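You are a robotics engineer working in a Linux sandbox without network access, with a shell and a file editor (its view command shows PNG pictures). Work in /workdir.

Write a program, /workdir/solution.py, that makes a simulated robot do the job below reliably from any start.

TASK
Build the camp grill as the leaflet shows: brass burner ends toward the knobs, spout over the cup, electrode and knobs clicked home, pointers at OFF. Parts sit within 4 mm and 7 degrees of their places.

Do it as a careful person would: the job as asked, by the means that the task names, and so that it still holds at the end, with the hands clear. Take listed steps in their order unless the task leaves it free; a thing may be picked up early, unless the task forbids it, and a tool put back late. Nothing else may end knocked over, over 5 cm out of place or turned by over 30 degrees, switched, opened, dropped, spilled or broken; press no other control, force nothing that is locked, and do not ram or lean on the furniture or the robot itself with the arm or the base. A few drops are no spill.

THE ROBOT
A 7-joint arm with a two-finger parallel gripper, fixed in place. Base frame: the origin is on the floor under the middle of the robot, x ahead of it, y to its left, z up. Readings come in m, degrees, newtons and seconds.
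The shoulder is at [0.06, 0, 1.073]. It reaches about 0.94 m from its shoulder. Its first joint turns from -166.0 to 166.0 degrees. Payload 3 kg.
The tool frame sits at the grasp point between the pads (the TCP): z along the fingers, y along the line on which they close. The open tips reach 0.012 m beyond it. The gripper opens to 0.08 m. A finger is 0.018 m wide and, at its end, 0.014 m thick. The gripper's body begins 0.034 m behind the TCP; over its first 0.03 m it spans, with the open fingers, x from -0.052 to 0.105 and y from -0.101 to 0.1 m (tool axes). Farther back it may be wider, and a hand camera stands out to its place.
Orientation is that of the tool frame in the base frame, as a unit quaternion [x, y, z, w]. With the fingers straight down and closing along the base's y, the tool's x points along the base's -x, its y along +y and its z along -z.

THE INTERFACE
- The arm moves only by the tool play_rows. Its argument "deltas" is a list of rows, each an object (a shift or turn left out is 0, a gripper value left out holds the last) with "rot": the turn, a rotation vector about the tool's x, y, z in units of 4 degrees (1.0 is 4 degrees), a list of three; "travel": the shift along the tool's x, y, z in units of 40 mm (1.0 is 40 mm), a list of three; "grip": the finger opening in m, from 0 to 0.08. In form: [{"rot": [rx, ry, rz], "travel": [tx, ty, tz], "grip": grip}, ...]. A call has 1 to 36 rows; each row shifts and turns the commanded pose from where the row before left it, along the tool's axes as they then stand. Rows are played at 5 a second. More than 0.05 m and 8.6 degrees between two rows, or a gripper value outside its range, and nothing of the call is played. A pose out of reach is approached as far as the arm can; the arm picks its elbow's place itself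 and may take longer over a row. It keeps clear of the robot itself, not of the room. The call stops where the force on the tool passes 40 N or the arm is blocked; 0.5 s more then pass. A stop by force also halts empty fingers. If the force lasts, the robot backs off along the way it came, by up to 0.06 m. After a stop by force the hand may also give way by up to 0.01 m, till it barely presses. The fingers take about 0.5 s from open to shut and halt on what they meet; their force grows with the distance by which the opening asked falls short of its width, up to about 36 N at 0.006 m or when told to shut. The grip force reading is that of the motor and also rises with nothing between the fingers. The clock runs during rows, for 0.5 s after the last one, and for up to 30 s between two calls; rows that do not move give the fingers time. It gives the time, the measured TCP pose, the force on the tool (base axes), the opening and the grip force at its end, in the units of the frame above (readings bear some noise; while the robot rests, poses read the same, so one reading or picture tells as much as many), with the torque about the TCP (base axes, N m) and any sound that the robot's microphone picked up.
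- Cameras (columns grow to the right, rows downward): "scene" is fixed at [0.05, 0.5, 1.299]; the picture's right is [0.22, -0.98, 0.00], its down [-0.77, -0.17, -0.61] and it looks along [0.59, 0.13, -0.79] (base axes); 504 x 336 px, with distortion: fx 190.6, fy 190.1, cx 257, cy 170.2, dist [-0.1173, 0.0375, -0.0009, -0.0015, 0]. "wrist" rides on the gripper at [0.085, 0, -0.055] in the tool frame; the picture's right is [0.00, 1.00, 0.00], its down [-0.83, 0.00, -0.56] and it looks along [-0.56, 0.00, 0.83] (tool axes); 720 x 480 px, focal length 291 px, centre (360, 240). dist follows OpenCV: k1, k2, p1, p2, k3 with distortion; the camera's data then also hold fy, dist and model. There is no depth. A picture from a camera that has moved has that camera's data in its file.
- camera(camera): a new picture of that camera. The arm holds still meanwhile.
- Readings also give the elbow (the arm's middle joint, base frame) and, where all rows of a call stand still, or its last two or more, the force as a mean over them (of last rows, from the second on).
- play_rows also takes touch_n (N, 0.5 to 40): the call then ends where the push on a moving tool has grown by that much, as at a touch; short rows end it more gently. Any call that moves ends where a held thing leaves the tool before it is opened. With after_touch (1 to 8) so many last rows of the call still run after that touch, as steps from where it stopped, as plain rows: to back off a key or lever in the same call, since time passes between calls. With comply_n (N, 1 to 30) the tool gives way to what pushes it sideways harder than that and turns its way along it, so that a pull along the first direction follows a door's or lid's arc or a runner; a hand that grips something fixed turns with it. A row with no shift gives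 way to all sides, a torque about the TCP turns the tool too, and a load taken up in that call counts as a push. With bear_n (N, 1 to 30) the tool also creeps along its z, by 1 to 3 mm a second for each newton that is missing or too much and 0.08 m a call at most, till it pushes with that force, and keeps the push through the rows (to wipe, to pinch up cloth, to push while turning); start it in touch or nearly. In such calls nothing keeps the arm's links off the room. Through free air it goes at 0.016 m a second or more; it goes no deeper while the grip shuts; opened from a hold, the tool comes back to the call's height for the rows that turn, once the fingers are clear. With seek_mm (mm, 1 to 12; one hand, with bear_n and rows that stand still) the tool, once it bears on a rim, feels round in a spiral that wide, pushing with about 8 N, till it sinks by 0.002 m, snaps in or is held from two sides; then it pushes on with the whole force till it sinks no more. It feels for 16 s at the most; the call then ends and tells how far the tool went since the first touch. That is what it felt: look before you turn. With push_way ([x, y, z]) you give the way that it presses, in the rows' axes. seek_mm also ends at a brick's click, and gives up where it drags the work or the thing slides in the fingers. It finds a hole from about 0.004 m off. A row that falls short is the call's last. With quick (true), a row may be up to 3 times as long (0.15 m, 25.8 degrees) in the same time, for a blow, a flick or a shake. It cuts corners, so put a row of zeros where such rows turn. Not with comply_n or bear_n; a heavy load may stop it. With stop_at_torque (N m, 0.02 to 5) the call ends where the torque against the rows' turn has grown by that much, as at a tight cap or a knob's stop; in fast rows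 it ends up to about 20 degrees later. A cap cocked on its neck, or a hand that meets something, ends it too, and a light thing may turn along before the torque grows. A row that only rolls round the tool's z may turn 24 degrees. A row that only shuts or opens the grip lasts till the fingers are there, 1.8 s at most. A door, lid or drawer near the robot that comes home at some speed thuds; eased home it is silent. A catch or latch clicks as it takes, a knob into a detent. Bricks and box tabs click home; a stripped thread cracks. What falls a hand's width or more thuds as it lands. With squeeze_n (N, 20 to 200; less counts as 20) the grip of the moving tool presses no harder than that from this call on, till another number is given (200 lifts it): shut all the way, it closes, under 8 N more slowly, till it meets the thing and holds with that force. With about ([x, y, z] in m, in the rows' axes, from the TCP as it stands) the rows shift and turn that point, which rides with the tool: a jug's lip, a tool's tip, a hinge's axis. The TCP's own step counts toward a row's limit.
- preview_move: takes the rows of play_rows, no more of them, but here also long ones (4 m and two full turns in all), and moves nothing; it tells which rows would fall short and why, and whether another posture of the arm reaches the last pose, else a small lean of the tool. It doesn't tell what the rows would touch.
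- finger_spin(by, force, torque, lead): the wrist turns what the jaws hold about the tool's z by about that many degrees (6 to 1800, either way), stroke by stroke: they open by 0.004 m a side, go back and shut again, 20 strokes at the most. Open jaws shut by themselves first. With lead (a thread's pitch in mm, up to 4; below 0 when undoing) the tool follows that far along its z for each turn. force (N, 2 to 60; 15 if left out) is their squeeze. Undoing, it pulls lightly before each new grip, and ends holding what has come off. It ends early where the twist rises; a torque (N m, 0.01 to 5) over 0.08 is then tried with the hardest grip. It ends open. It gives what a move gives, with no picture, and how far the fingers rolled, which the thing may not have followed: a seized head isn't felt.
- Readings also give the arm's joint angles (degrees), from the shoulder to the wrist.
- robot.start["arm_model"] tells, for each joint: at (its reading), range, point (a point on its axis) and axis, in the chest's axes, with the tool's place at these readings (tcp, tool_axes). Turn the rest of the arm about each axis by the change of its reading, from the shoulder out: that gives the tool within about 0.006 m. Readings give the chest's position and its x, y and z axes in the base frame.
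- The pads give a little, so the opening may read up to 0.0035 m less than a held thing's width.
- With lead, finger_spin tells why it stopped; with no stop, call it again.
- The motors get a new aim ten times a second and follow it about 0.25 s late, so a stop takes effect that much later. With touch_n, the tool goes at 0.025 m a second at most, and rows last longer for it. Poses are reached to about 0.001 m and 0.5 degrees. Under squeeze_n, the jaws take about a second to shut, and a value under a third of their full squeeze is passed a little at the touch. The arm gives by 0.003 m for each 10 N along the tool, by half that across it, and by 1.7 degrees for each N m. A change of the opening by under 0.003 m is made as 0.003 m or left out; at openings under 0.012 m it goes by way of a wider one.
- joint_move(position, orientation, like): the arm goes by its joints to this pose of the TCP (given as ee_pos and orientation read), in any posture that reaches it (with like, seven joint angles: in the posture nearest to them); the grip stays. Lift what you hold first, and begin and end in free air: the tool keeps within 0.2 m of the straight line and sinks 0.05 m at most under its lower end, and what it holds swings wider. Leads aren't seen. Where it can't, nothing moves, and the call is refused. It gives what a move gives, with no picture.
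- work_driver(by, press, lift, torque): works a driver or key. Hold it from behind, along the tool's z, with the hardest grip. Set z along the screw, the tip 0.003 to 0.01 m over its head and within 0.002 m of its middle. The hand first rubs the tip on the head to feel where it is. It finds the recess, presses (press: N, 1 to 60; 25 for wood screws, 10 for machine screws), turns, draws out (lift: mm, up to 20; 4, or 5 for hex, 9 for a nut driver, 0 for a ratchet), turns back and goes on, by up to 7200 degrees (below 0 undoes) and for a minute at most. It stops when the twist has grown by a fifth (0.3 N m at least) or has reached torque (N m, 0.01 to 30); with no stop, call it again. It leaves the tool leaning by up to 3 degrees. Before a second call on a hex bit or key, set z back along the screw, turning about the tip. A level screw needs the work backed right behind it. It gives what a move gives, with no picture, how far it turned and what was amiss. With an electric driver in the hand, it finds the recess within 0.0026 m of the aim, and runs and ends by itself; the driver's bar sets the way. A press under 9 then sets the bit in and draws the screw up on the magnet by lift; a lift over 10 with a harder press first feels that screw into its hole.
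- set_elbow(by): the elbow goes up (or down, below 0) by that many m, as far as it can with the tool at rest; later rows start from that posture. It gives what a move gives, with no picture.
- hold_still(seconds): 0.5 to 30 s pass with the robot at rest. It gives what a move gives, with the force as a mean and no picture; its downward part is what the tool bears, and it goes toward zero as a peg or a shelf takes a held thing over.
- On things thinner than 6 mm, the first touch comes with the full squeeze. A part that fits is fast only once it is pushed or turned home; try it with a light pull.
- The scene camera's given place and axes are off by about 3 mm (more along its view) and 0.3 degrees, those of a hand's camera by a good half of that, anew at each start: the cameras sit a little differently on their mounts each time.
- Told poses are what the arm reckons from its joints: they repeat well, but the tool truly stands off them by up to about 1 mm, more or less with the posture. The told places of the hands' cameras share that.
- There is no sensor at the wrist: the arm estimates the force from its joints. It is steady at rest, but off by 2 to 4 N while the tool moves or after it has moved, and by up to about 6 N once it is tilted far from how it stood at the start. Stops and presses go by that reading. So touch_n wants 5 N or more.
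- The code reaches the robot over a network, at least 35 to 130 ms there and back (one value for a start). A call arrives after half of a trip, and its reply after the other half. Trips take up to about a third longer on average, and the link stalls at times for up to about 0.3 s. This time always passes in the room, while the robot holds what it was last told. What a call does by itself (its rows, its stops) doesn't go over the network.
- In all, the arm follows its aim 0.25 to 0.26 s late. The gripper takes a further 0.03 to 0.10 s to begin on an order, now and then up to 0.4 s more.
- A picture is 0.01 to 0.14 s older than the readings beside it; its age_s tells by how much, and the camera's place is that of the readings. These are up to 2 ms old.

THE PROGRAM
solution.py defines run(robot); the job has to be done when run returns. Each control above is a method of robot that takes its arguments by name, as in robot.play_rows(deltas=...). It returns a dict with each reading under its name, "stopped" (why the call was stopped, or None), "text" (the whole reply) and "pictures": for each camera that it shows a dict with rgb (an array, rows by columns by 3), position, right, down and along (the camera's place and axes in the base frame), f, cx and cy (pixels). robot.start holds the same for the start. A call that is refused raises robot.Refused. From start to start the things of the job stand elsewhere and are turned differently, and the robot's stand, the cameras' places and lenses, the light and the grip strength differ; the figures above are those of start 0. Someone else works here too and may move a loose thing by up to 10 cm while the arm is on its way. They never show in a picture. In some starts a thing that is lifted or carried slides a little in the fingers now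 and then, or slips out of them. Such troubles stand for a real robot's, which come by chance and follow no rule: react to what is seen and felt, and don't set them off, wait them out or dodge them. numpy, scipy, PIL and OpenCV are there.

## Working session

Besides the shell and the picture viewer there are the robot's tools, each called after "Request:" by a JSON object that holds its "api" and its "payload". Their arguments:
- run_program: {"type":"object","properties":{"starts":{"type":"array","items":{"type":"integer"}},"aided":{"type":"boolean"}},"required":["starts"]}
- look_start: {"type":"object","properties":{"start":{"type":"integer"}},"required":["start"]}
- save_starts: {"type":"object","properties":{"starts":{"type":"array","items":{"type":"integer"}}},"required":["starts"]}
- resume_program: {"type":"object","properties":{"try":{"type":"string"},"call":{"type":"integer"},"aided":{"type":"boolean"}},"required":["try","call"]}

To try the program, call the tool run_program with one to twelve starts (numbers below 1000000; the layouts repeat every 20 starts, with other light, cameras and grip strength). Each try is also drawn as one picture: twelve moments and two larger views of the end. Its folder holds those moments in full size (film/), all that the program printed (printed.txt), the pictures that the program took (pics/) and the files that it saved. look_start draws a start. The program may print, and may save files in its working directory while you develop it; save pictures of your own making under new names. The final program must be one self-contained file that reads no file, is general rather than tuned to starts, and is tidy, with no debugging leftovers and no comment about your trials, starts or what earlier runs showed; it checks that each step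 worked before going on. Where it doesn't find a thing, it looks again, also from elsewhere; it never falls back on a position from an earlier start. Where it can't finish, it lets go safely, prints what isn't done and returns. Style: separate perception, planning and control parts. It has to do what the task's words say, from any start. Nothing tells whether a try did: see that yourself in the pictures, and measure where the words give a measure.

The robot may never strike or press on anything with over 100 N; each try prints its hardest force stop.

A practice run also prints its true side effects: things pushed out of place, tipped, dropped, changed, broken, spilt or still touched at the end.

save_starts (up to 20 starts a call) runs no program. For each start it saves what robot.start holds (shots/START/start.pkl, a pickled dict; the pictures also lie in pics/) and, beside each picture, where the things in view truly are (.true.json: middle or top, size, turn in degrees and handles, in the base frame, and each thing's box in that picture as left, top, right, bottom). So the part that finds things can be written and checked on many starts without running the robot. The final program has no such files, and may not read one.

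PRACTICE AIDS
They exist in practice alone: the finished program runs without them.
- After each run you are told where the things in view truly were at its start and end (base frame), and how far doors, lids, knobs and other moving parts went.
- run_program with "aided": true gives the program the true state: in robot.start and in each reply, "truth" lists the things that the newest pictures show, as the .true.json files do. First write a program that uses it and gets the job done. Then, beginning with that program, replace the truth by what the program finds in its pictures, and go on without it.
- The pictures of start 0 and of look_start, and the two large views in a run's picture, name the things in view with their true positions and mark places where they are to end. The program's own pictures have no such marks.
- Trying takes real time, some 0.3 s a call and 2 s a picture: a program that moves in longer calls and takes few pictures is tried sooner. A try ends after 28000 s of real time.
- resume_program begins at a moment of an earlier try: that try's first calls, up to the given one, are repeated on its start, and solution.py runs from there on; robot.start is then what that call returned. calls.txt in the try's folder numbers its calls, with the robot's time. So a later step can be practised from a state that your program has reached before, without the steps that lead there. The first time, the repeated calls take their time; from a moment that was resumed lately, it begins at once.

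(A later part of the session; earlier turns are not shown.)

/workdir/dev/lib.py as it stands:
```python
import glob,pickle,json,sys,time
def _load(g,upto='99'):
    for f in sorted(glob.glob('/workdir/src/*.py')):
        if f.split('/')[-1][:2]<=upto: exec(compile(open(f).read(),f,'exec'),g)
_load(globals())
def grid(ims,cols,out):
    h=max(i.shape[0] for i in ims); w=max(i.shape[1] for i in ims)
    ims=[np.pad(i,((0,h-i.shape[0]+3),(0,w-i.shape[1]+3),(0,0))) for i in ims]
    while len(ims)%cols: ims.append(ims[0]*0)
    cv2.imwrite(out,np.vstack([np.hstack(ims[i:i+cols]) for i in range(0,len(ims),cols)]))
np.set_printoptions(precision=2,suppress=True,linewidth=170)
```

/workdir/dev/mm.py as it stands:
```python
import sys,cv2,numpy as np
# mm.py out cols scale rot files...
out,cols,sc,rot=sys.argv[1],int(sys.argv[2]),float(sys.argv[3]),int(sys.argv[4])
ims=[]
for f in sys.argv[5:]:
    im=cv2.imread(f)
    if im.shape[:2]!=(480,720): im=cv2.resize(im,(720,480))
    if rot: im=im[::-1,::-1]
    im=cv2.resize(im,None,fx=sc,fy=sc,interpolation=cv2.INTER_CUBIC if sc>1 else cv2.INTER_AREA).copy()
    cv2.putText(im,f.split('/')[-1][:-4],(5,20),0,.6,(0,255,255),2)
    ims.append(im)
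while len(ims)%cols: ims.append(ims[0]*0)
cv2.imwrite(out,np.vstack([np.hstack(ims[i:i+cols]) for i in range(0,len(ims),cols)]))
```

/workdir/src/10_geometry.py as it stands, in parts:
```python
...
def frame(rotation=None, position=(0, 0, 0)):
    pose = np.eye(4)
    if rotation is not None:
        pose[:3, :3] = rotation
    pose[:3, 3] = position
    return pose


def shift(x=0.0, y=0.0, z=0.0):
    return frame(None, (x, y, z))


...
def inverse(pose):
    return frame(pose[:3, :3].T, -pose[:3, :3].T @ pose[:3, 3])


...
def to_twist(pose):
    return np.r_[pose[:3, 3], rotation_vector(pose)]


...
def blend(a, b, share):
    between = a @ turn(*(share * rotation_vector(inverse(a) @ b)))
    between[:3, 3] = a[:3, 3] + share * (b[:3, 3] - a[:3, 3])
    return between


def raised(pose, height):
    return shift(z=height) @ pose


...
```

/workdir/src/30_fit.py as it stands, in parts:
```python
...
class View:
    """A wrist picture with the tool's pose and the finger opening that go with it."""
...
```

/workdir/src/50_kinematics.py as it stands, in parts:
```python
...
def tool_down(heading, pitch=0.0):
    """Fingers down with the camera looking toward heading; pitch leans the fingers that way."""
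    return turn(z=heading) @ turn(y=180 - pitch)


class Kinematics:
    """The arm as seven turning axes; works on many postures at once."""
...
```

```bash
cd /workdir; python3 - <<'E'
import json,glob,pickle,numpy as np
seen=set()
for n in range(20):
    for c in ('scene','wrist'):
        for t in json.load(open(f'shots/{n}/pics/000_{c}.true.json'))['things']:
            if ('tray' in t['name'] or 'leaflet' in t['name'] or t['name'].split()[-1] not in 'tube shield firebox knob guard plate cup electrode') and (n,t['name']) not in seen:
                seen.add((n,t['name'])); print(n,{k:v for k,v in t.items() if k!='box'})
    s=pickle.load(open(f'shots/{n}/start.pkl','rb')); print(n,s['chest position'],s['arm_model']['point'][0],s['pictures']['wrist']['f'])
E
cat runs/008_start8/printed.txt | tail -40; cat runs/008_start8/calls.txt | head
```

```text
0 [0.0002, -0.0001, 1.073] [0.06, 0.0, 0.0] 291.2
1 {'name': 'burner tray', 'centre': [0.679, 0.156, 0.751], 'size': [0.26, 0.33, 0.022], 'yaw': -45.0, 'tilt': 0, 'foot_top_z': [0.74, 0.762]}
1 [-0.0, 0.0001, 1.0729] [0.06, 0.0, 0.0] 291.2
2 {'name': 'camp grill plate tray', 'centre': [0.149, 0.543, 0.751], 'size': [0.27, 0.33, 0.022], 'yaw': -44.0, 'tilt': 0, 'foot_top_z': [0.74, 0.762]}
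2 {'name': 'camp grill leaflet', 'centre': [0.627, 0.523, 0.873], 'size': [0.42, 0.193, 0.265], 'yaw': -50.0, 'tilt': 0, 'foot_top_z': [0.74, 1.005]}
2 [-0.0, -0.0001, 1.0731] [0.06, 0.0, 0.0] 291.2
3 {'name': 'camp grill plate tray', 'centre': [0.223, 0.682, 0.751], 'size': [0.27, 0.33, 0.022], 'yaw': -45.0, 'tilt': 0, 'foot_top_z': [0.74, 0.762]}
3 [-0.0, -0.0001, 1.0729] [0.06, 0.0, 0.0] 291.2
4 {'name': 'burner tray', 'centre': [0.643, 0.12, 0.751], 'size': [0.26, 0.33, 0.022], 'yaw': -45.0, 'tilt': 0, 'foot_top_z': [0.74, 0.762]}
4 [0.0, 0.0001, 1.0729] [0.06, 0.0, 0.0] 291.2
5 [-0.0001, 0.0, 1.0729] [0.06, 0.0, 0.0] 291.2
6 {'name': 'camp grill plate tray', 'centre': [0.258, 0.576, 0.751], 'size': [0.27, 0.33, 0.022], 'yaw': -45.0, 'tilt': 0, 'foot_top_z': [0.74, 0.762]}
6 [0.0001, 0.0002, 1.0731] [0.06, 0.0, 0.0] 291.2
7 [-0.0, -0.0001, 1.0729] [0.06, 0.0, 0.0] 291.2
8 {'name': 'burner tray', 'centre': [0.643, 0.049, 0.751], 'size': [0.26, 0.33, 0.022], 'yaw': -45.0, 'tilt': 0, 'foot_top_z': [0.74, 0.762]}
8 [-0.0001, -0.0002, 1.073] [0.06, 0.0, 0.0] 291.2
9 {'name': 'camp grill plate tray', 'centre': [0.19, 0.574, 0.751], 'size': [0.27, 0.33, 0.022], 'yaw': -44.0, 'tilt': 0, 'foot_top_z': [0.74, 0.762]}
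9 [0.0, 0.0, 1.0731] [0.06, 0.0, 0.0] 291.2
10 [0.0001, -0.0001, 1.0732] [0.06, 0.0, 0.0] 291.2
11 {'name': 'burner tray', 'centre': [0.643, 0.049, 0.751], 'size': [0.26, 0.33, 0.022], 'yaw': -45.0, 'tilt': 0, 'foot_top_z': [0.74, 0.762]}
11 [0.0, 0.0, 1.073] [0.06, 0.0, 0.0] 291.2
12 {'name': 'camp grill leaflet', 'centre': [0.487, 0.644, 0.873], 'size': [0.42, 0.193, 0.265], 'yaw': -41.0, 'tilt': 0, 'foot_top_z': [0.74, 1.005]}
12 {'name': 'camp grill plate tray', 'centre': [0.081, 0.612, 0.751], 'size': [0.27, 0.33, 0.022], 'yaw': -45.0, 'tilt': 0, 'foot_top_z': [0.74, 0.762]}
12 [-0.0, -0.0002, 1.0728] [0.06, 0.0, 0.0] 291.2
13 {'name': 'camp grill leaflet', 'centre': [0.685, 0.517, 0.873], 'size': [0.42, 0.193, 0.265], 'yaw': -52.0, 'tilt': 0, 'foot_top_z': [0.74, 1.005]}
13 [0.0001, 0.0001, 1.0731] [0.06, 0.0, 0.0] 291.2
14 {'name': 'camp grill plate tray', 'centre': [0.118, 0.649, 0.751], 'size': [0.27, 0.33, 0.022], 'yaw': -45.0, 'tilt': 0, 'foot_top_z': [0.74, 0.762]}
14 [0.0001, 0.0001, 1.073] [0.06, 0.0, 0.0] 291.2
15 {'name': 'camp grill plate tray', 'centre': [0.223, 0.682, 0.751], 'size': [0.27, 0.33, 0.022], 'yaw': -45.0, 'tilt': 0, 'foot_top_z': [0.74, 0.762]}
15 [-0.0001, -0.0, 1.0729] [0.06, 0.0, 0.0] 291.2
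16 {'name': 'burner tray', 'centre': [0.573, 0.12, 0.751], 'size': [0.26, 0.33, 0.022], 'yaw': -45.0, 'tilt': 0, 'foot_top_z': [0.74, 0.762]}
16 {'name': 'camp grill leaflet', 'centre': [0.631, 0.511, 0.873], 'size': [0.42, 0.193, 0.265], 'yaw': -47.0, 'tilt': 0, 'foot_top_z': [0.74, 1.005]}
16 [-0.0001, -0.0, 1.0729] [0.06, 0.0, 0.0] 291.2
17 {'name': 'camp grill leaflet', 'centre': [0.578, 0.552, 0.873], 'size': [0.42, 0.193, 0.265], 'yaw': -43.0, 'tilt': 0, 'foot_top_z': [0.74, 1.005]}
17 {'name': 'camp grill plate tray', 'centre': [0.117, 0.576, 0.751], 'size': [0.27, 0.33, 0.022], 'yaw': -45.0, 'tilt': 0, 'foot_top_z': [0.74, 0.762]}
17 {'name': 'burner tray', 'centre': [0.573, 0.12, 0.751], 'size': [0.26, 0.33, 0.022], 'yaw': -45.0, 'tilt': 0, 'foot_top_z': [0.74, 0.762]}
17 [-0.0002, -0.0, 1.0731] [0.06, 0.0, 0.0] 291.2
18 {'name': 'burner tray', 'centre': [0.679, 0.085, 0.751], 'size': [0.26, 0.33, 0.022], 'yaw': -45.0, 'tilt': 0, 'foot_top_z': [0.74, 0.762]}
18 [0.0, -0.0001, 1.073] [0.06, 0.0, 0.0] 291.2
19 {'name': 'burner tray', 'centre': [0.537, 0.155, 0.751], 'size': [0.26, 0.33, 0.022], 'yaw': -45.0, 'tilt': 0, 'foot_top_z': [0.74, 0.762]}
19 {'name': 'camp grill leaflet', 'centre': [0.553, 0.603, 0.873], 'size': [0.42, 0.193, 0.265], 'yaw': -40.0, 'tilt': 0, 'foot_top_z': [0.74, 1.005]}
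19 [0.0001, 0.0001, 1.0731] [0.06, 0.0, 0.0] 291.2
[0.05   0.65   1.3036] [ 0.1844 -0.595  -0.7823]
[0.12400639 0.41120499 1.1036    ]
go err [-0.3  1.  -0.1] [-0.31 -0.28 -0.08] q [44.6, -29.0, 32.6, 138.1, 15.9, 68.0, 50.5] F [0.0, -1.2, -1.1] w 0.08 t 2.6
go err [-0.3  0.5 -0. ] [0.04 0.25 0.03] q [60.9, -25.8, 18.2, 138.8, 8.8, 66.1, -33.5] F [0.4, -0.2, -0.3] w 0.08 t 7.0
go err [ 0.4 -0.2  0.1] [ 0.26 -0.19  0.03] q [76.7, -24.7, 4.0, 139.1, 1.7, 65.2, -117.5] F [-1.1, -0.6, -0.5] w 0.08 t 11.2
go err [ 0.6 -0.1 -0. ] [ 0.17 -0.02  0.1 ] q [72.9, -42.4, 5.8, 160.1, 52.1, 30.7, -67.2] F [0.9, -0.9, 1.4] w 0.08 t 16.1
go err [-1.2  0.8  0.4] [-0.11 -0.04 -0.08] q [20.7, 0.6, 17.1, 137.5, -0.5, 41.9, -6.8] F [-0.1, -1.2, -0.1] w 0.08 t 21.0
23.0 [0.4502, 0.3001, 0.9506] [20.6, 0.7, 17.0, 137.4, -0.5, 42.0, -7.0] None
25.5 [0.1, 0.5002, 0.9003] [80.0, 8.1, 5.3, 136.8, -1.5, 35.2, -48.5] None
28.3 [0.6004, -0.0003, 0.8998] [20.9, 14.4, -20.8, 128.9, 8.4, 38.1, 39.1] None
33.7 [0.4506, 0.2996, 0.8794] [13.2, 10.4, 23.6, 138.9, -8.4, 31.8, -156.3] None
40.0 [0.4502, 0.2996, 0.8798] [53.2, 9.8, -15.3, 139.1, 5.3, 31.6, 78.5] None
0 41.1 [0.4502, 0.2997, 0.8798] [0.4488 0.3004 0.8804] [ 7.043e-01  7.099e-01 -6.000e-04] [-0.8, -0.8, -0.3] [0.15, 0.08, 0.21]
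zero 43.1 [0.4502, 0.2997, 0.8798] [0.4488 0.3004 0.8804] [ 7.044e-01  7.099e-01 -6.000e-04] [-0.7, -0.9, -0.3] [0.16, 0.09, 0.21]
zero 45.0 [0.4502, 0.2997, 0.8798] [0.4488 0.3004 0.8804] [ 7.043e-01  7.099e-01 -6.000e-04] [-0.6, -0.8, -0.4] [0.15, 0.1, 0.21]
x+.3 47.0 [0.4502, 0.2996, 0.8798] [0.4488 0.3004 0.8804] [ 7.044e-01  7.098e-01 -6.000e-04] [-0.7, -0.8, -0.3] [0.14, 0.09, 0.2]
x+.3 49.0 [0.4502, 0.2997, 0.8798] [0.4488 0.3004 0.8804] [ 7.043e-01  7.099e-01 -6.000e-04] [-0.7, -0.7, -0.4] [0.14, 0.09, 0.21]
x+.3 51.0 [0.4501, 0.301, 0.8797] [0.4485 0.3013 0.8804] [ 7.044e-01  7.098e-01 -5.000e-04] [-0.5, -1.5, 0.0] [0.23, 0.07, 0.26]
x+.3 52.9 [0.4501, 0.301, 0.8797] [0.4485 0.3012 0.8804] [ 7.044e-01  7.098e-01 -5.000e-04] [-0.4, -1.5, 0.0] [0.24, 0.07, 0.27]
y+1 54.9 [0.4496, 0.3018, 0.88] [0.4485 0.3021 0.8803] [ 7.045e-01  7.097e-01 -7.000e-04] [0.4, -0.6, 0.1] [0.17, 0.02, 0.27]
y+1 56.9 [0.4504, 0.3019, 0.8802] [0.4494 0.3024 0.8803] [ 7.044e-01  7.098e-01 -6.000e-04] [0.5, -0.8, -0.5] [0.16, 0.07, 0.2]
z+1 59.2 [0.4505, 0.3021, 0.879] [0.4494 0.3025 0.8793] [ 7.045e-01  7.097e-01 -5.000e-04] [0.1, -0.5, -1.7] [0.12, 0.11, 0.29]
z+1 61.6 [0.4505, 0.3022, 0.878] [0.4493 0.3027 0.8784] [ 7.045e-01  7.097e-01 -6.000e-04] [-0.7, -0.6, -0.3] [0.01, 0.04, 0.25]
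rz.3 63.6 [0.4505, 0.3022, 0.878] [0.4492 0.3024 0.8785] [ 0.7108  0.7034 -0.0009] [-0.9, -0.3, -0.4] [0.11, -0.03, 0.27]
rz.3 65.6 [0.4505, 0.3022, 0.878] [0.4492 0.3024 0.8785] [ 0.7108  0.7034 -0.0009] [-0.9, -0.3, -0.5] [0.11, -0.04, 0.28]
0.04 0.04 0.1 66.7
0.02 0.0201 0.1 68.8
0.012 0.0121 0.1 71.0
0.0 0.0 30.2 73.1
{'stopped': None, 'text': 'would fall short: row 1 (row 1: the arm is stretched; short by 0.216 m and 0.0 degrees; no clear posture reaches the last pose from here)', 'would fall short': 'row 1 (row 1: the arm is stretched; short by 0.216 m and 0.0 degrees; no clear posture reaches the last pose from here)', 'truth': [{'name': 'camp grill firebox', 'centre': [0.422, 0.345, 0.781], 'size': [0.326, 0.248, 0.082], 'yaw': -140.0, 'tilt': 0, 'foot_top_z': [0.74, 0.822]}, {'name': 'burner tube', 'centre': [0.55, -0.044, 0.752], 'size': [0.2, 0.02, 0.016], 'yaw': -45.0, 'tilt': 0, 'foot_top_z': [0.744, 0.76]}, {'name': 'flame shield', 'centre': [0.629, 0.035, 0.753], 'size': [0.231, 0.04, 0.019], 'yaw': -45.0, 'tilt': 0, 'foot_top_z': [0.744, 0.763]}, {'name': 'burner tube', 'centre': [0.586, -0.008, 0.752], 'size': [0.2, 0.02, 0.016], 'yaw': -45.0, 'tilt': 0, 'foot_top_z': [0.744, 0.76]}, {'name': 'flame shield', 'centre': [0.679, 0.085, 0.753], 'size': [0.231, 0.04, 0.019], 'yaw': -45.0, 'tilt': 0, 'foot_top_z': [0.744, 0.763]}, {'name': 'long wind guard', 'centre': [0.288, 0.606, 0.778], 'size': [0.19, 0.003, 0.068], 'yaw': -45.0, 'tilt': 0, 'foot_top_z': [0.744, 0.812]}, {'name': 'short wind guard', 'centre': [0.73, 0.164, 0.778], 'size': [0.13, 0.003, 0.068], 'yaw': -45.0, 'tilt': 0, 'foot_top_z': [0.744, 0.812]}, {'name': 'short wind guard', 'centre': [0.732, 0.109, 0.778], 'size': [0.13, 0.003, 0.068], 'yaw': -45.0, 'tilt': 0, 'foot_top_z': [0.744, 0.812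]}, {'name': 'small grease cup', 'centre': [0.154, 0.349, 0.762], 'size': [0.056, 0.04, 0.036], 'yaw': -45.0, 'tilt': 0, 'foot_top_z': [0.744, 0.78]}, {'name': 'small cooking plate', 'centre': [0.195, 0.513, 0.759], 'size': [0.236, 0.192, 0.03], 'yaw': -45.0, 'tilt': 0, 'foot_top_z': [0.744, 0.774]}, {'name': 'camp grill knob', 'centre': [0.021, 0.481, 0.758], 'size': [0.034, 0.033, 0.028], 'yaw': -45.0, 'tilt': 0, 'foot_top_z': [0.744, 0.772]}, {'name': 'camp grill knob', 'centre': [0.082, 0.438, 0.758], 'size': [0.034, 0.033, 0.028], 'yaw': 137.0, 'tilt': 0, 'foot_top_z': [0.744, 0.772]}, {'name': 'white spark electrode', 'centre': [0.105, 0.397, 0.768], 'size': [0.013, 0.013, 0.044], 'yaw': -45.0, 'tilt': 0, 'foot_top_z': [0.746, 0.79]}, {'name': 'camp grill leaflet', 'centre': [0.619, 0.518, 0.873], 'size': [0.42, 0.193, 0.265], 'yaw': -54.0, 'tilt': 0, 'foot_top_z': [0.74, 1.005]}, {'name': 'burner tray', 'centre': [0.643, 0.049, 0.751], 'size': [0.26, 0.33, 0.022], 'yaw': -45.0, 'tilt': 0, 'foot_top_z': [0.74, 0.762]}, {'name': 'camp grill plate tray', 'centre': [0.187, 0.506, 0.751], 'size': [0.27, 0.33, 0.022], 'yaw': -45.0, 'tilt': 0, 'foot_top_z': [0.74, 0.762]}], 'pictures': {}}
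1 2.6 s play_rows
2 3.7 s hold_still
3 3.7 s camera
4 7.0 s play_rows
5 8.1 s hold_still
6 8.2 s camera
7 11.2 s play_rows
8 12.3 s hold_still
9 12.3 s camera
10 16.1 s play_rows
```

```bash
cd /workdir; python3 dev/mm.py tmp/b.png 3 0.9 0 shots/15/pics/000_wrist.png shots/15/pics/000_scene.png shots/16/pics/000_scene.png shots/12/pics/000_scene.png shots/4/pics/000_scene.png shots/13/pics/000_wrist.png
```

```text
(no output)
```

View /workdir/tmp/b.png

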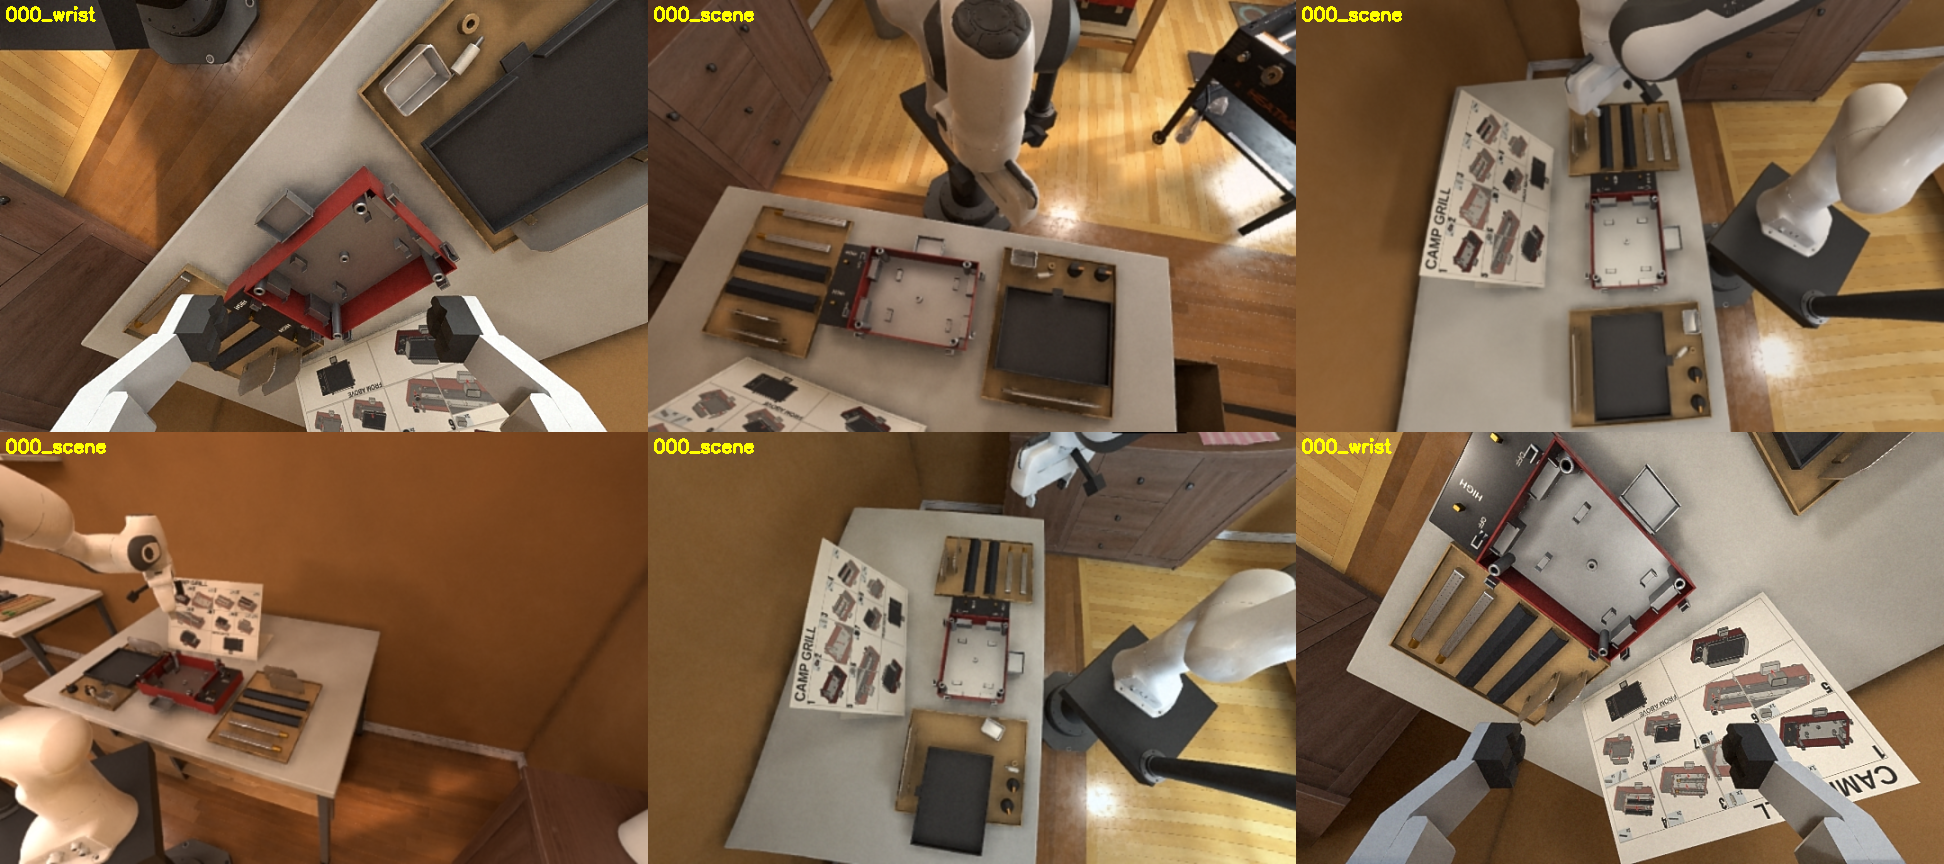

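```bash
cd /workdir; cat > src/70_arm.py <<'E'
# ----------------------------------------------------------------------------
# Control: the robot's tools in mm and degrees
# ----------------------------------------------------------------------------

class Arm:
    """Moves the tool along poses, works the fingers and takes pictures."""

    def __init__(self, robot):
        self.robot = robot
        self.kinematics = Kinematics(robot.start["arm_model"], robot.start["chest position"])
        self.mount = NOMINAL_MOUNT.copy()
        self.camera_offsets = []
        self._note(robot.start)

    def _note(self, reply):
        self.reply = reply
        rotation = Rotation.from_quat(reply["orientation"]).as_matrix()
        self.pose = frame(rotation, 1000 * np.array(reply["ee_pos"]))
        self.joints = np.array(reply["joint angles"], float)
        self.opening = 1000 * reply["gripper_width"]
        self.force = np.array(reply["contact_force"], float)
        self.stopped = reply["stopped"]

    def play(self, rows, **options):
        """Plays the rows; tells whether they ran to their end."""
        for first in range(0, len(rows), 36):
            self._note(self.robot.play_rows(deltas=rows[first:first + 36], **options))
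            if self.stopped:
                return False
        return True

    def rows_through(self, poses, step, swing=7.0):
        """Rows of at most step mm and swing degrees from here through the poses."""
        rows, last = [], self.pose
        for pose in poses:
            distance, angle = gap(last, pose)
            count = int(max(distance / step, angle / swing)) + 1
            between = [blend(last, pose, k / count) for k in range(count + 1)]
            for a, b in zip(between[:-1], between[1:]):
                twist = to_twist(inverse(a) @ b)
                rows.append({"travel": (twist[:3] / 40).tolist(), "rot": (twist[3:] / 4).tolist()})
            last = pose
        return rows

    def follow(self, poses, step=35.0, **options):
        return self.play(self.rows_through(poses, step), **options)

    def set_fingers(self, opening, **options):
        self.play([{"grip": float(np.clip(opening, 0, 80)) / 1000}], **options)

    def look(self):
        """A wrist picture. Its camera data tell the tool's pose more finely than the readings."""
        self._note(self.robot.hold_still(seconds=0.5))
        picture = self.robot.camera(camera="wrist")["pictures"]["wrist"]
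        axes = np.array([picture["right"], picture["down"], picture["along"]]).T
        camera = frame(Rotation.from_matrix(axes).as_matrix(), 1000 * np.array(picture["position"]))
        tool = camera @ inverse(NOMINAL_MOUNT)
        self.camera_offsets.append(tool[:3, 3] - self.pose[:3, 3])
        self.pose = shift(*-np.mean(self.camera_offsets, 0)) @ tool
        return View(picture, self.pose, self.opening, self.mount)
E
cat > dev/build.py <<'E'
import glob,sys
# build.py [extra files...]  -> solution.py
parts=[open(f).read().rstrip('\n') for f in sorted(glob.glob('/workdir/src/*.py'))]+[open(f).read().rstrip('\n') for f in sys.argv[1:]]
open('/workdir/solution.py','w').write('\n\n\n'.join(parts)+'\n')
E
cat > dev/spy.py <<'E'
import pickle, time
class Spy:
    """development only: logs calls, pictures and truth"""
    def __init__(s,robot):
        s.r=robot; s.start=robot.start; s.Refused=robot.Refused; s.calls=[]; s.truth=robot.start.get('truth'); s.views=[]; s.notes=[]
    def __getattr__(s,name):
        f=getattr(s.r,name)
        def call(**kw):
            rep=f(**kw)
            if rep.get('truth'): s.truth=rep['truth']
            s.calls.append((name,kw,{k:v for k,v in rep.items() if k!='pictures'}))
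            return rep
        return call
    def save(s):
        pickle.dump(dict(views=s.views,calls=s.calls,notes=s.notes,start={k:v for k,v in s.start.items() if k!='pictures'}),open('log.pkl','wb'))
_look=Arm.look
def _spy_look(self):
    v=_look(self); s=self.robot
    v.index=len(s.views)
    s.views.append(dict(jpg=cv2.imencode('.png',v.rgb)[1],f=v.focal,cx=v.centre[0]+.5,cy=v.centre[1]+.5,tool=v.tool.copy(),opening=v.opening,mount=v.mount.copy(),truth=s.truth,joints=self.joints,call=len(s.calls)))
    return v
Arm.look=_spy_look
E
cat > dev/e4.py <<'E'
def camera_at(position,heading,pitch):
    t=tool_down(heading,pitch); return shift(*(np.array(position)-t[:3,:3]@NOMINAL_MOUNT[:3,3]))@t
def run(robot):
    robot=Spy(robot); a=Arm(robot)
    if a.pose[2,3]<1050: a.follow([raised(a.pose,1050-a.pose[2,3])])
    order=[(12,400),(12,570),(45,570),(78,570),(78,400),(45,400)]
    for az,r in order:
        p=camera_at((60+r*np.cos(np.radians(az)),r*np.sin(np.radians(az)),1080),az,-15)
        a.follow([p]); a.look(); print(az,r,np.round(gap(a.pose,p),1),a.joints,a.stopped)
    fb=[t for t in robot.truth if 'firebox' in t['name']][0]
    c=np.array(fb['centre'])*1e3
    for h in (-45,45,135,215):
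        d=np.array([np.cos(np.radians(h)),np.sin(np.radians(h)),0])
        p=camera_at(c-d*70+[0,0,215],h,-12)
        a.follow([blend(a.pose,p,.5),p]); a.look(); print(h,np.round(gap(a.pose,p),1),a.joints,a.stopped)
    print(robot.set_elbow(by=0.2)['joint angles'])
    robot.save()
E
python3 dev/build.py dev/spy.py dev/e4.py; python3 -c "import solution"
```

```text
(no output)
```

Request:
{"api": "run_program", "payload": {"starts": [20,23,24,27], "aided": true}}

```text
start 20: the program ran to its end; ended at 39 s after 31 calls; force stops 0; side effects: none; picture: runs/009_start20/film.png
truly, at the start (base frame, m): camp grill firebox middle [0.476, 0.411, 0.781], turned -140.0 degrees; burner tube middle [0.621, 0.097, 0.752], turned -45.0 degrees; flame shield middle [0.7, 0.177, 0.753], turned -45.0 degrees; burner tube middle [0.657, 0.134, 0.752], turned -45.0 degrees; flame shield middle [0.75, 0.226, 0.753], turned -45.0 degrees; long wind guard middle [0.359, 0.747, 0.778], turned -45.0 degrees; short wind guard middle [0.801, 0.305, 0.778], turned -45.0 degrees; short wind guard middle [0.803, 0.251, 0.778], turned -45.0 degrees; small grease cup middle [0.224, 0.49, 0.762], turned -45.0 degrees; small cooking plate middle [0.266, 0.655, 0.759], turned -45.0 degrees; camp grill knob middle [0.092, 0.622, 0.758], turned -45.0 degrees; camp grill knob middle [0.137, 0.577, 0.758], turned -45.0 degrees; white spark electrode middle [0.161, 0.538, 0.75], turned 22.0 degrees
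truly, at the end (base frame, m): camp grill firebox middle [0.476, 0.411, 0.781], turned -140.0 degrees; burner tube middle [0.621, 0.097, 0.752], turned -45.0 degrees; flame shield middle [0.7, 0.177, 0.753], turned -45.0 degrees; burner tube middle [0.657, 0.134, 0.752], turned -45.0 degrees; flame shield middle [0.75, 0.226, 0.753], turned -45.0 degrees; long wind guard middle [0.359, 0.747, 0.778], turned -45.0 degrees; short wind guard middle [0.801, 0.305, 0.778], turned -45.0 degrees; short wind guard middle [0.803, 0.251, 0.778], turned -45.0 degrees; small grease cup middle [0.224, 0.49, 0.762], turned -45.0 degrees; small cooking plate middle [0.266, 0.655, 0.759], turned -45.0 degrees; camp grill knob middle [0.092, 0.622, 0.758], turned -45.0 degrees; camp grill knob middle [0.137, 0.577, 0.758], turned -45.0 degrees; white spark electrode middle [0.161, 0.538, 0.75], turned 22.0 degrees; camp grill leaflet middle [0.672, 0.665, 0.873], turned -39.0 degrees; camp grill plate tray middle [0.258, 0.647, 0.751], turned -45.0 degrees; burner tray middle [0.714, 0.191, 0.751], turned -45.0 degrees
12 400 [0.4 0.3] [ 6.200e+00 -7.000e-01  5.900e+00  1.273e+02 -1.000e-01  6.840e+01
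  1.000e-01] None
12 570 [0.7 0.3] [ 7.3 28.4  5.7 86.3 -2.3 80.5  1.2] None
45 570 [1.2 0.4] [29.7 29.8 19.3 85.8 -8.8 80.9  5.8] None
78 570 [2.2 0.3] [ 52.8  31.8  32.3  86.2 -15.2  82.    9.1] None
78 400 [1.1 0.3] [ 41.9  -0.7  36.  127.3   0.4  68.4  -0.6] None
45 400 [1.1 0.5] [ 25.2  -1.   19.5 127.5   0.7  68.4  -0.5] None
-45 [0.8 0.1] [ 29.1  17.9  13.3 118.6  11.1  45.2  78.9] None
45 [0.7 0.2] [ 25.   24.2  21.6 107.8  -9.8  61.8   6.3] None
135 [0.2 0.5] [ 18.   20.5  30.9 117.2 -29.8  50.1 -67.2] None
215 [1.  0.4] [  -2.    19.5   46.1  127.5  -31.2   29.8 -148.1] None
[8.2, 16.6, 35.9, 128.1, -23.7, 27.9, -153.3]

start 23: the program ran to its end; ended at 40 s after 32 calls; force stops 0; side effects: none; picture: runs/009_start23/film.png
truly, at the start (base frame, m): camp grill firebox middle [0.456, 0.449, 0.781], turned 139.0 degrees; burner tube middle [0.586, 0.133, 0.752], turned -45.0 degrees; flame shield middle [0.665, 0.212, 0.753], turned -45.0 degrees; burner tube middle [0.622, 0.169, 0.752], turned -45.0 degrees; flame shield middle [0.714, 0.261, 0.753], turned -45.0 degrees; long wind guard middle [0.323, 0.783, 0.778], turned -45.0 degrees; short wind guard middle [0.765, 0.341, 0.778], turned -45.0 degrees; short wind guard middle [0.767, 0.286, 0.778], turned -45.0 degrees; small grease cup middle [0.189, 0.525, 0.762], turned -45.0 degrees; small cooking plate middle [0.231, 0.69, 0.759], turned -45.0 degrees; camp grill knob middle [0.057, 0.658, 0.758], turned -45.0 degrees; camp grill knob middle [0.102, 0.612, 0.758], turned -45.0 degrees; burner tray middle [0.679, 0.226, 0.751], turned -45.0 degrees
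truly, at the end (base frame, m): camp grill firebox middle [0.456, 0.449, 0.781], turned 139.0 degrees; burner tube middle [0.586, 0.133, 0.752], turned -45.0 degrees; flame shield middle [0.665, 0.212, 0.753], turned -45.0 degrees; burner tube middle [0.622, 0.169, 0.752], turned -45.0 degrees; flame shield middle [0.714, 0.261, 0.753], turned -45.0 degrees; long wind guard middle [0.323, 0.783, 0.778], turned -45.0 degrees; short wind guard middle [0.765, 0.341, 0.778], turned -45.0 degrees; short wind guard middle [0.767, 0.286, 0.778], turned -45.0 degrees; small grease cup middle [0.189, 0.525, 0.762], turned -45.0 degrees; small cooking plate middle [0.231, 0.69, 0.759], turned -45.0 degrees; camp grill knob middle [0.057, 0.658, 0.758], turned -45.0 degrees; camp grill knob middle [0.102, 0.612, 0.758], turned -45.0 degrees; white spark electrode middle [0.141, 0.573, 0.768], turned -45.0 degrees; camp grill leaflet middle [0.744, 0.607, 0.873], turned -37.0 degrees; burner tray middle [0.679, 0.226, 0.751], turned -45.0 degrees; camp grill plate tray middle [0.223, 0.682, 0.751], turned -45.0 degrees
12 400 [0.9 0.4] [ 1.78e+01 -5.00e-01 -5.70e+00  1.27e+02  1.00e-01  6.88e+01 -1.00e-01] None
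12 570 [1.  0.4] [16.  28.2 -5.1 86.4  2.2 80.2 -1. ] None
45 570 [1.9 0.2] [37.  28.4 10.  86.8 -4.7 80.1  3. ] None
78 570 [1.1 0.1] [ 60.6  29.9  22.   86.3 -10.3  81.1   6.4] None
78 400 [0.6 0.3] [ 53.4  -0.6  24.5 127.    0.3  68.7  -0.4] None
45 400 [0.4 0.3] [ 3.610e+01 -8.000e-01  9.000e+00  1.274e+02 -1.000e-01  6.810e+01
  1.000e-01] None
-45 [1.3 0.3] [ 41.   19.5   5.2 115.7  14.4  45.8  80.5] None
45 [0.3 0.3] [ 37.3  25.3  12.3 104.5  -4.9  62.6   7. ] None
135 [0.8 0.3] [ 30.8  21.4  21.9 113.8 -26.2  50.9 -65.9] None
215 [0.7 0.4] [  12.    19.4   36.6  124.6  -28.1   30.2 -146.2] None
[36.2, 15.8, 12.5, 125.6, -13.1, 27.5, -156.4]

start 24: the program ran to its end; ended at 41 s after 31 calls; force stops 0; side effects: none; picture: runs/009_start24/film.png
truly, at the start (base frame, m): camp grill firebox middle [0.402, 0.337, 0.781], turned -45.0 degrees; burner tube middle [0.55, 0.027, 0.752], turned -45.0 degrees; flame shield middle [0.629, 0.106, 0.753], turned -45.0 degrees; burner tube middle [0.586, 0.063, 0.752], turned -45.0 degrees; flame shield middle [0.679, 0.155, 0.753], turned -45.0 degrees; long wind guard middle [0.288, 0.677, 0.778], turned -45.0 degrees; short wind guard middle [0.73, 0.235, 0.778], turned -45.0 degrees; short wind guard middle [0.732, 0.18, 0.778], turned -45.0 degrees; small grease cup middle [0.212, 0.456, 0.762], turned 20.0 degrees; small cooking plate middle [0.145, 0.65, 0.76], turned 133.0 degrees; camp grill knob middle [0.038, 0.551, 0.758], turned -28.0 degrees; camp grill knob middle [0.067, 0.506, 0.758], turned -45.0 degrees; camp grill leaflet middle [0.624, 0.587, 0.873], turned -35.0 degrees; camp grill plate tray middle [0.188, 0.576, 0.751], turned -45.0 degrees
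truly, at the end (base frame, m): camp grill firebox middle [0.402, 0.337, 0.781], turned -45.0 degrees; burner tube middle [0.55, 0.027, 0.752], turned -45.0 degrees; flame shield middle [0.629, 0.106, 0.753], turned -45.0 degrees; burner tube middle [0.586, 0.063, 0.752], turned -45.0 degrees; flame shield middle [0.679, 0.155, 0.753], turned -45.0 degrees; long wind guard middle [0.288, 0.677, 0.778], turned -45.0 degrees; short wind guard middle [0.73, 0.235, 0.778], turned -45.0 degrees; short wind guard middle [0.732, 0.18, 0.778], turned -45.0 degrees; small grease cup middle [0.212, 0.456, 0.762], turned 20.0 degrees; small cooking plate middle [0.145, 0.65, 0.76], turned 133.0 degrees; camp grill knob middle [0.038, 0.551, 0.758], turned -28.0 degrees; camp grill knob middle [0.067, 0.506, 0.758], turned -45.0 degrees; white spark electrode middle [0.097, 0.481, 0.75], turned -56.0 degrees; camp grill leaflet middle [0.624, 0.587, 0.873], turned -35.0 degrees; camp grill plate tray middle [0.188, 0.576, 0.751], turned -45.0 degrees; burner tray middle [0.643, 0.12, 0.751], turned -45.0 degrees
12 400 [0.6 0.2] [ 33.5  -0.6 -21.5 127.   -0.2  68.7   0.3] None
12 570 [0.4 0.3] [ 29.6  29.8 -22.2  86.5  10.3  80.7  -6.4] None
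45 570 [1.1 0.3] [51.5 28.9 -8.4 85.6  4.  81.  -2.3] None
78 570 [0.4 0.2] [73.4 28.4  5.8 86.2 -2.7 80.5  1.7] None
78 400 [0.9 0.2] [ 7.040e+01 -6.000e-01  7.700e+00  1.273e+02  0.000e+00  6.830e+01
  1.000e-01] None
45 400 [1.9 0.4] [ 51.8  -0.8  -6.8 127.6   0.3  67.8   0. ] None
-45 [1.1 0.3] [ 48.7   2.4  -7.  139.7  19.3  40.4  71.7] None
45 [0.7 0.3] [ 52.7   7.2  -8.2 130.9   1.3  54.1  -1.2] None
135 [0.5 0.2] [ 49.9   2.3  -2.7 139.9 -18.5  39.6 -73.2] None
215 [0.7 0.2] [  47.4   -1.1   -2.9  149.    -5.    20.3 -166. ] None
[47.4, -1.1, -2.9, 149.0, -5.0, 20.3, -166.0]

start 27: the program ran to its end; ended at 40 s after 31 calls; force stops 0; side effects: none; picture: runs/009_start27/film.png
truly, at the start (base frame, m): camp grill firebox middle [0.556, 0.34, 0.781], turned -46.0 degrees; burner tube middle [0.692, 0.027, 0.752], turned -45.0 degrees; flame shield middle [0.771, 0.106, 0.753], turned -45.0 degrees; burner tube middle [0.728, 0.063, 0.752], turned -45.0 degrees; flame shield middle [0.82, 0.155, 0.753], turned -45.0 degrees; long wind guard middle [0.429, 0.677, 0.778], turned -45.0 degrees; short wind guard middle [0.871, 0.235, 0.778], turned -45.0 degrees; short wind guard middle [0.873, 0.18, 0.778], turned -45.0 degrees; small grease cup middle [0.295, 0.419, 0.762], turned -45.0 degrees; small cooking plate middle [0.337, 0.584, 0.759], turned -45.0 degrees; camp grill knob middle [0.168, 0.559, 0.758], turned 82.0 degrees; camp grill knob middle [0.211, 0.518, 0.758], turned 48.0 degrees; white spark electrode middle [0.246, 0.489, 0.75], turned -122.0 degrees; camp grill plate tray middle [0.329, 0.576, 0.751], turned -45.0 degrees
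truly, at the end (base frame, m): camp grill firebox middle [0.556, 0.34, 0.781], turned -46.0 degrees; burner tube middle [0.692, 0.027, 0.752], turned -45.0 degrees; flame shield middle [0.771, 0.106, 0.753], turned -45.0 degrees; burner tube middle [0.728, 0.063, 0.752], turned -45.0 degrees; flame shield middle [0.82, 0.155, 0.753], turned -45.0 degrees; long wind guard middle [0.429, 0.677, 0.778], turned -45.0 degrees; short wind guard middle [0.871, 0.235, 0.778], turned -45.0 degrees; short wind guard middle [0.873, 0.18, 0.778], turned -45.0 degrees; small grease cup middle [0.295, 0.419, 0.762], turned -45.0 degrees; small cooking plate middle [0.337, 0.584, 0.759], turned -45.0 degrees; camp grill knob middle [0.168, 0.559, 0.758], turned 82.0 degrees; camp grill knob middle [0.211, 0.518, 0.758], turned 48.0 degrees; white spark electrode middle [0.246, 0.489, 0.75], turned -122.0 degrees; camp grill leaflet middle [0.789, 0.564, 0.873], turned -38.0 degrees; burner tray middle [0.785, 0.12, 0.751], turned -45.0 degrees; camp grill plate tray middle [0.329, 0.576, 0.751], turned -45.0 degrees
12 400 [0.5 0.2] [ 3.070e+01 -8.000e-01 -1.860e+01  1.273e+02 -3.000e-01  6.840e+01
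  1.000e-01] None
12 570 [1.  0.2] [ 27.2  29.6 -19.2  86.2   8.6  80.9  -5.4] None
45 570 [2.6 0.4] [47.3 28.6 -3.  85.6  1.5 80.5 -0.7] None
78 570 [0.8 0.3] [69.5 28.9 10.7 85.8 -4.7 81.   2.7] None
78 400 [1.1 0.3] [ 6.540e+01 -5.000e-01  1.260e+01  1.272e+02  4.000e-01  6.840e+01
  1.000e-01] None
45 400 [0.8 0.4] [ 4.720e+01 -1.000e+00 -2.100e+00  1.275e+02 -1.000e-01  6.810e+01
  2.000e-01] None
-45 [0.5 0.4] [ 45.5  21.7 -14.7 112.1  22.   52.2  62.2] None
45 [0.6 0.3] [ 40.9  25.3  -6.5 104.2   0.6  62.2 -10.4] None
135 [0.7 0.2] [ 33.   19.1   4.1 116.5 -19.   44.4 -84.6] None
215 [0.9 0.4] [  14.7   16.6   19.4  125.   -11.6   27.7 -172.2] None
[14.7, 16.6, 19.4, 125.1, -11.6, 27.7, -172.2]
```

```bash
cd /workdir; cat > dev/logs.py <<'E'
from lib import *
def load(path):
    if not path.endswith('.pkl'): path=glob.glob(f'/workdir/runs/{path}*/log.pkl')[0]
    L=pickle.load(open(path,'rb')); V=[]
    for i,d in enumerate(L['views']):
        d['rgb']=cv2.imdecode(d['jpg'],1)
        v=View(d,d['tool'],d['opening'],d['mount'].copy()); v.truth=d['truth']; v.index=i; v.joints=d['joints']; v.call=d['call']; V.append(v)
    return V,L
def show(V,cols=3,sc=.9,out='/workdir/tmp/a.png',crop=None):
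    ims=[]
    for v in V:
        im=np.clip(v.rgb*v.gain,0,255)[...,::-1]
        im=(255*(im/255.)**.8).astype(np.uint8)[::-1,::-1]
        if crop: im=im[crop[1]:crop[3],crop[0]:crop[2]]
        im=cv2.resize(im,None,fx=sc,fy=sc,interpolation=cv2.INTER_CUBIC if sc>1 else cv2.INTER_AREA).copy()
        cv2.putText(im,str(v.index),(5,20),0,.6,(0,255,255),2); ims.append(im)
    grid(ims,cols,out)
if __name__=='__main__':
    V,L=load(sys.argv[1]); idx=[]
    for a in sys.argv[5:]: idx+= list(range(int(a.split(':')[0]),int(a.split(':')[1]))) if ':' in a else [int(a)]
    show([V[i] for i in idx if i<len(V)],int(sys.argv[2]),float(sys.argv[3]),crop=None if sys.argv[4]=='-' else list(map(int,sys.argv[4].split(','))))
E
python3 dev/logs.py 009_start27 3 0.9 - 0:9
```

```text
(no output)
```

View /workdir/tmp/a.png

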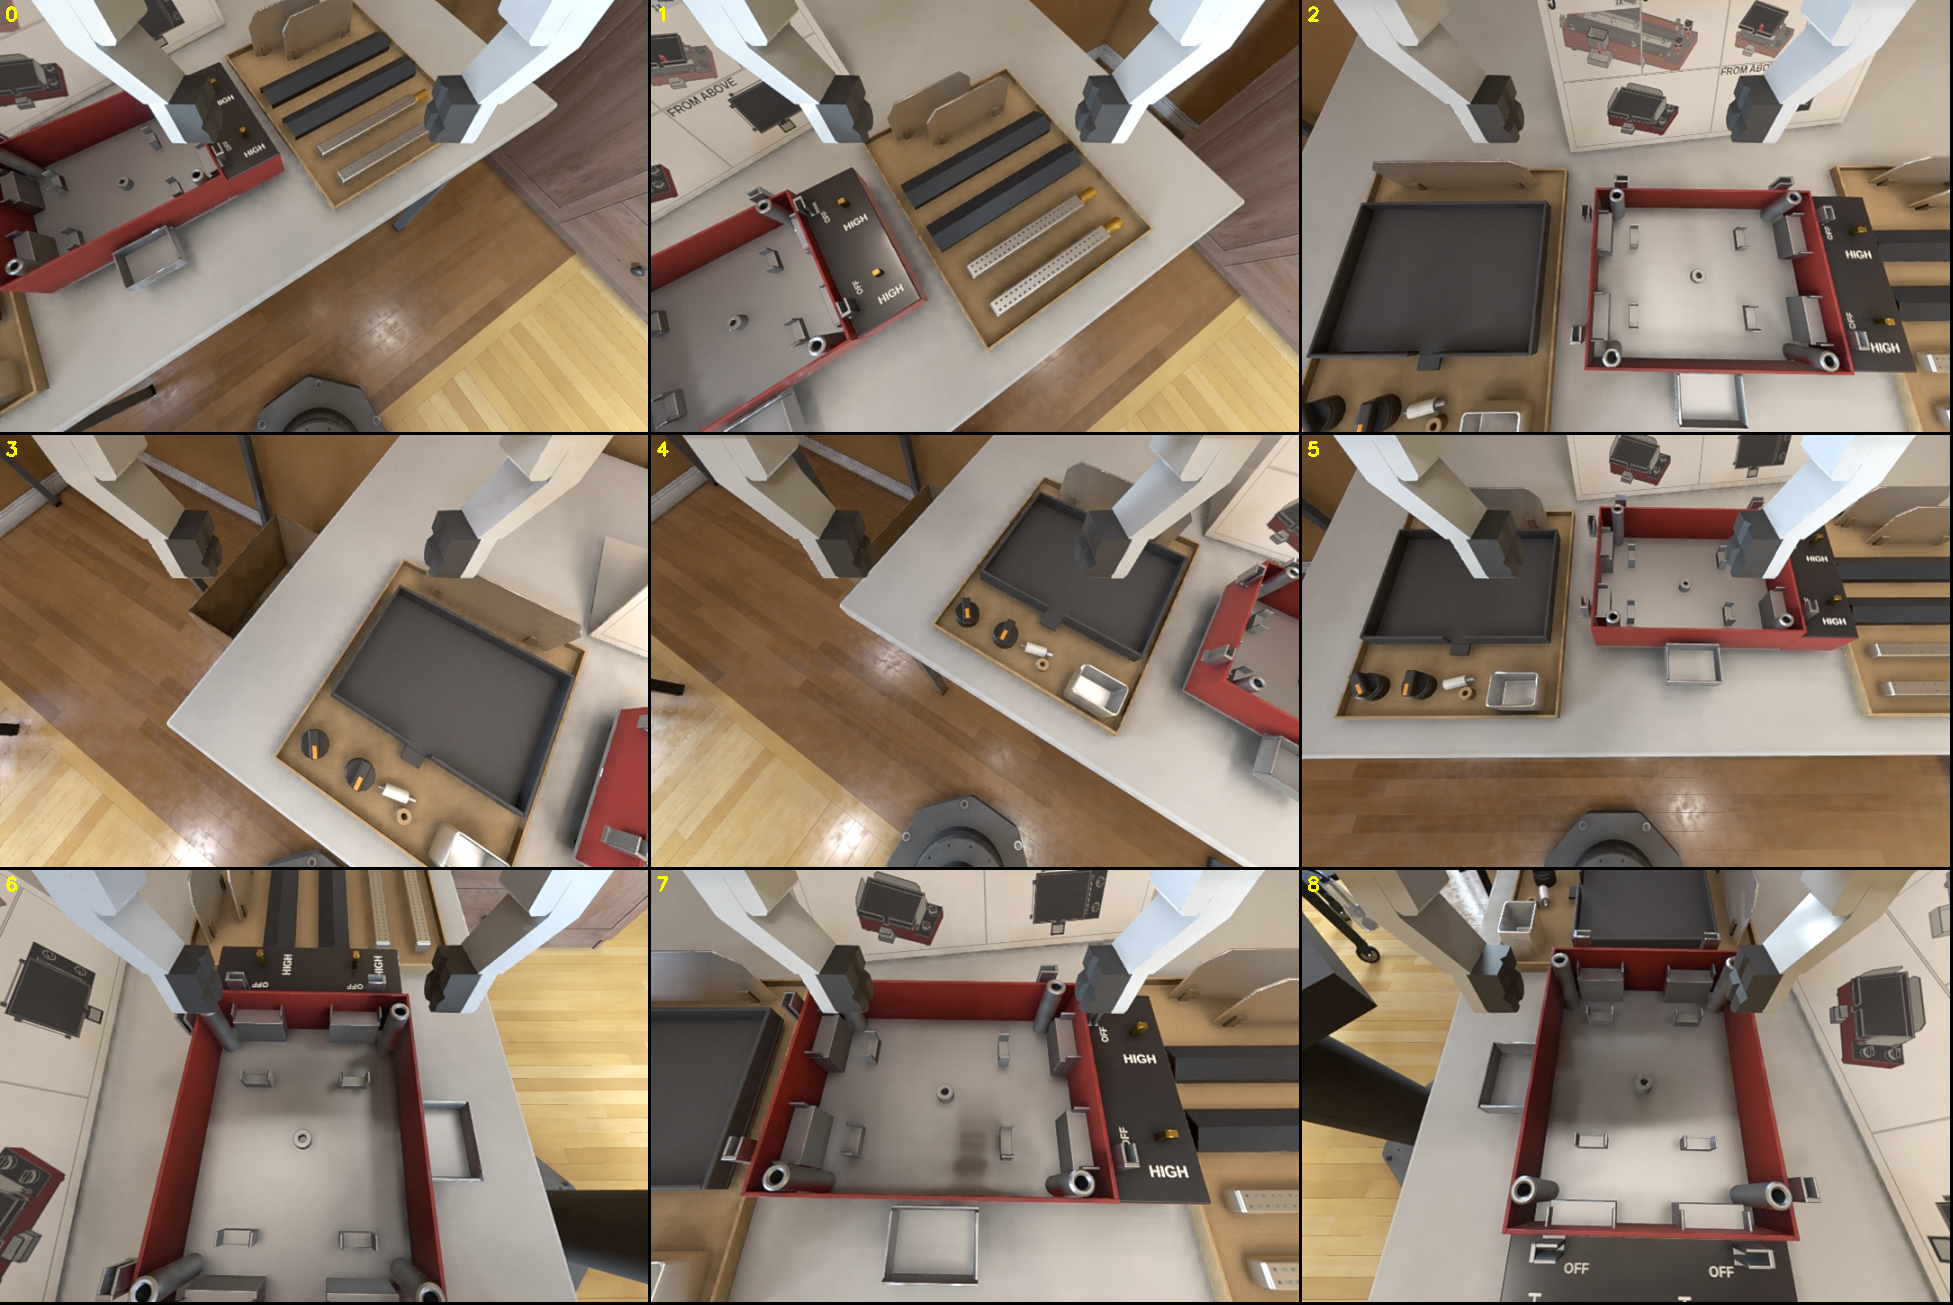

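```bash
cd /workdir; sed -i 's/; print(az.*$//; s/; print(h,.*$//; /set_elbow/d' dev/e4.py; python3 dev/build.py dev/spy.py dev/e4.py; tail -18 solution.py
```

```text
def camera_at(position,heading,pitch):
    t=tool_down(heading,pitch); return shift(*(np.array(position)-t[:3,:3]@NOMINAL_MOUNT[:3,3]))@t
def run(robot):
    robot=Spy(robot); a=Arm(robot)
    if a.pose[2,3]<1050: a.follow([raised(a.pose,1050-a.pose[2,3])])
    order=[(12,400),(12,570),(45,570),(78,570),(78,400),(45,400)]
    for az,r in order:
        p=camera_at((60+r*np.cos(np.radians(az)),r*np.sin(np.radians(az)),1080),az,-15)
        a.follow([p]); a.look()
    fb=[t for t in robot.truth if 'firebox' in t['name']][0]
    c=np.array(fb['centre'])*1e3
    for h in (-45,45,135,215):
        d=np.array([np.cos(np.radians(h)),np.sin(np.radians(h)),0])
        p=camera_at(c-d*70+[0,0,215],h,-12)
        a.follow([blend(a.pose,p,.5),p]); a.look()
    robot.save()
```

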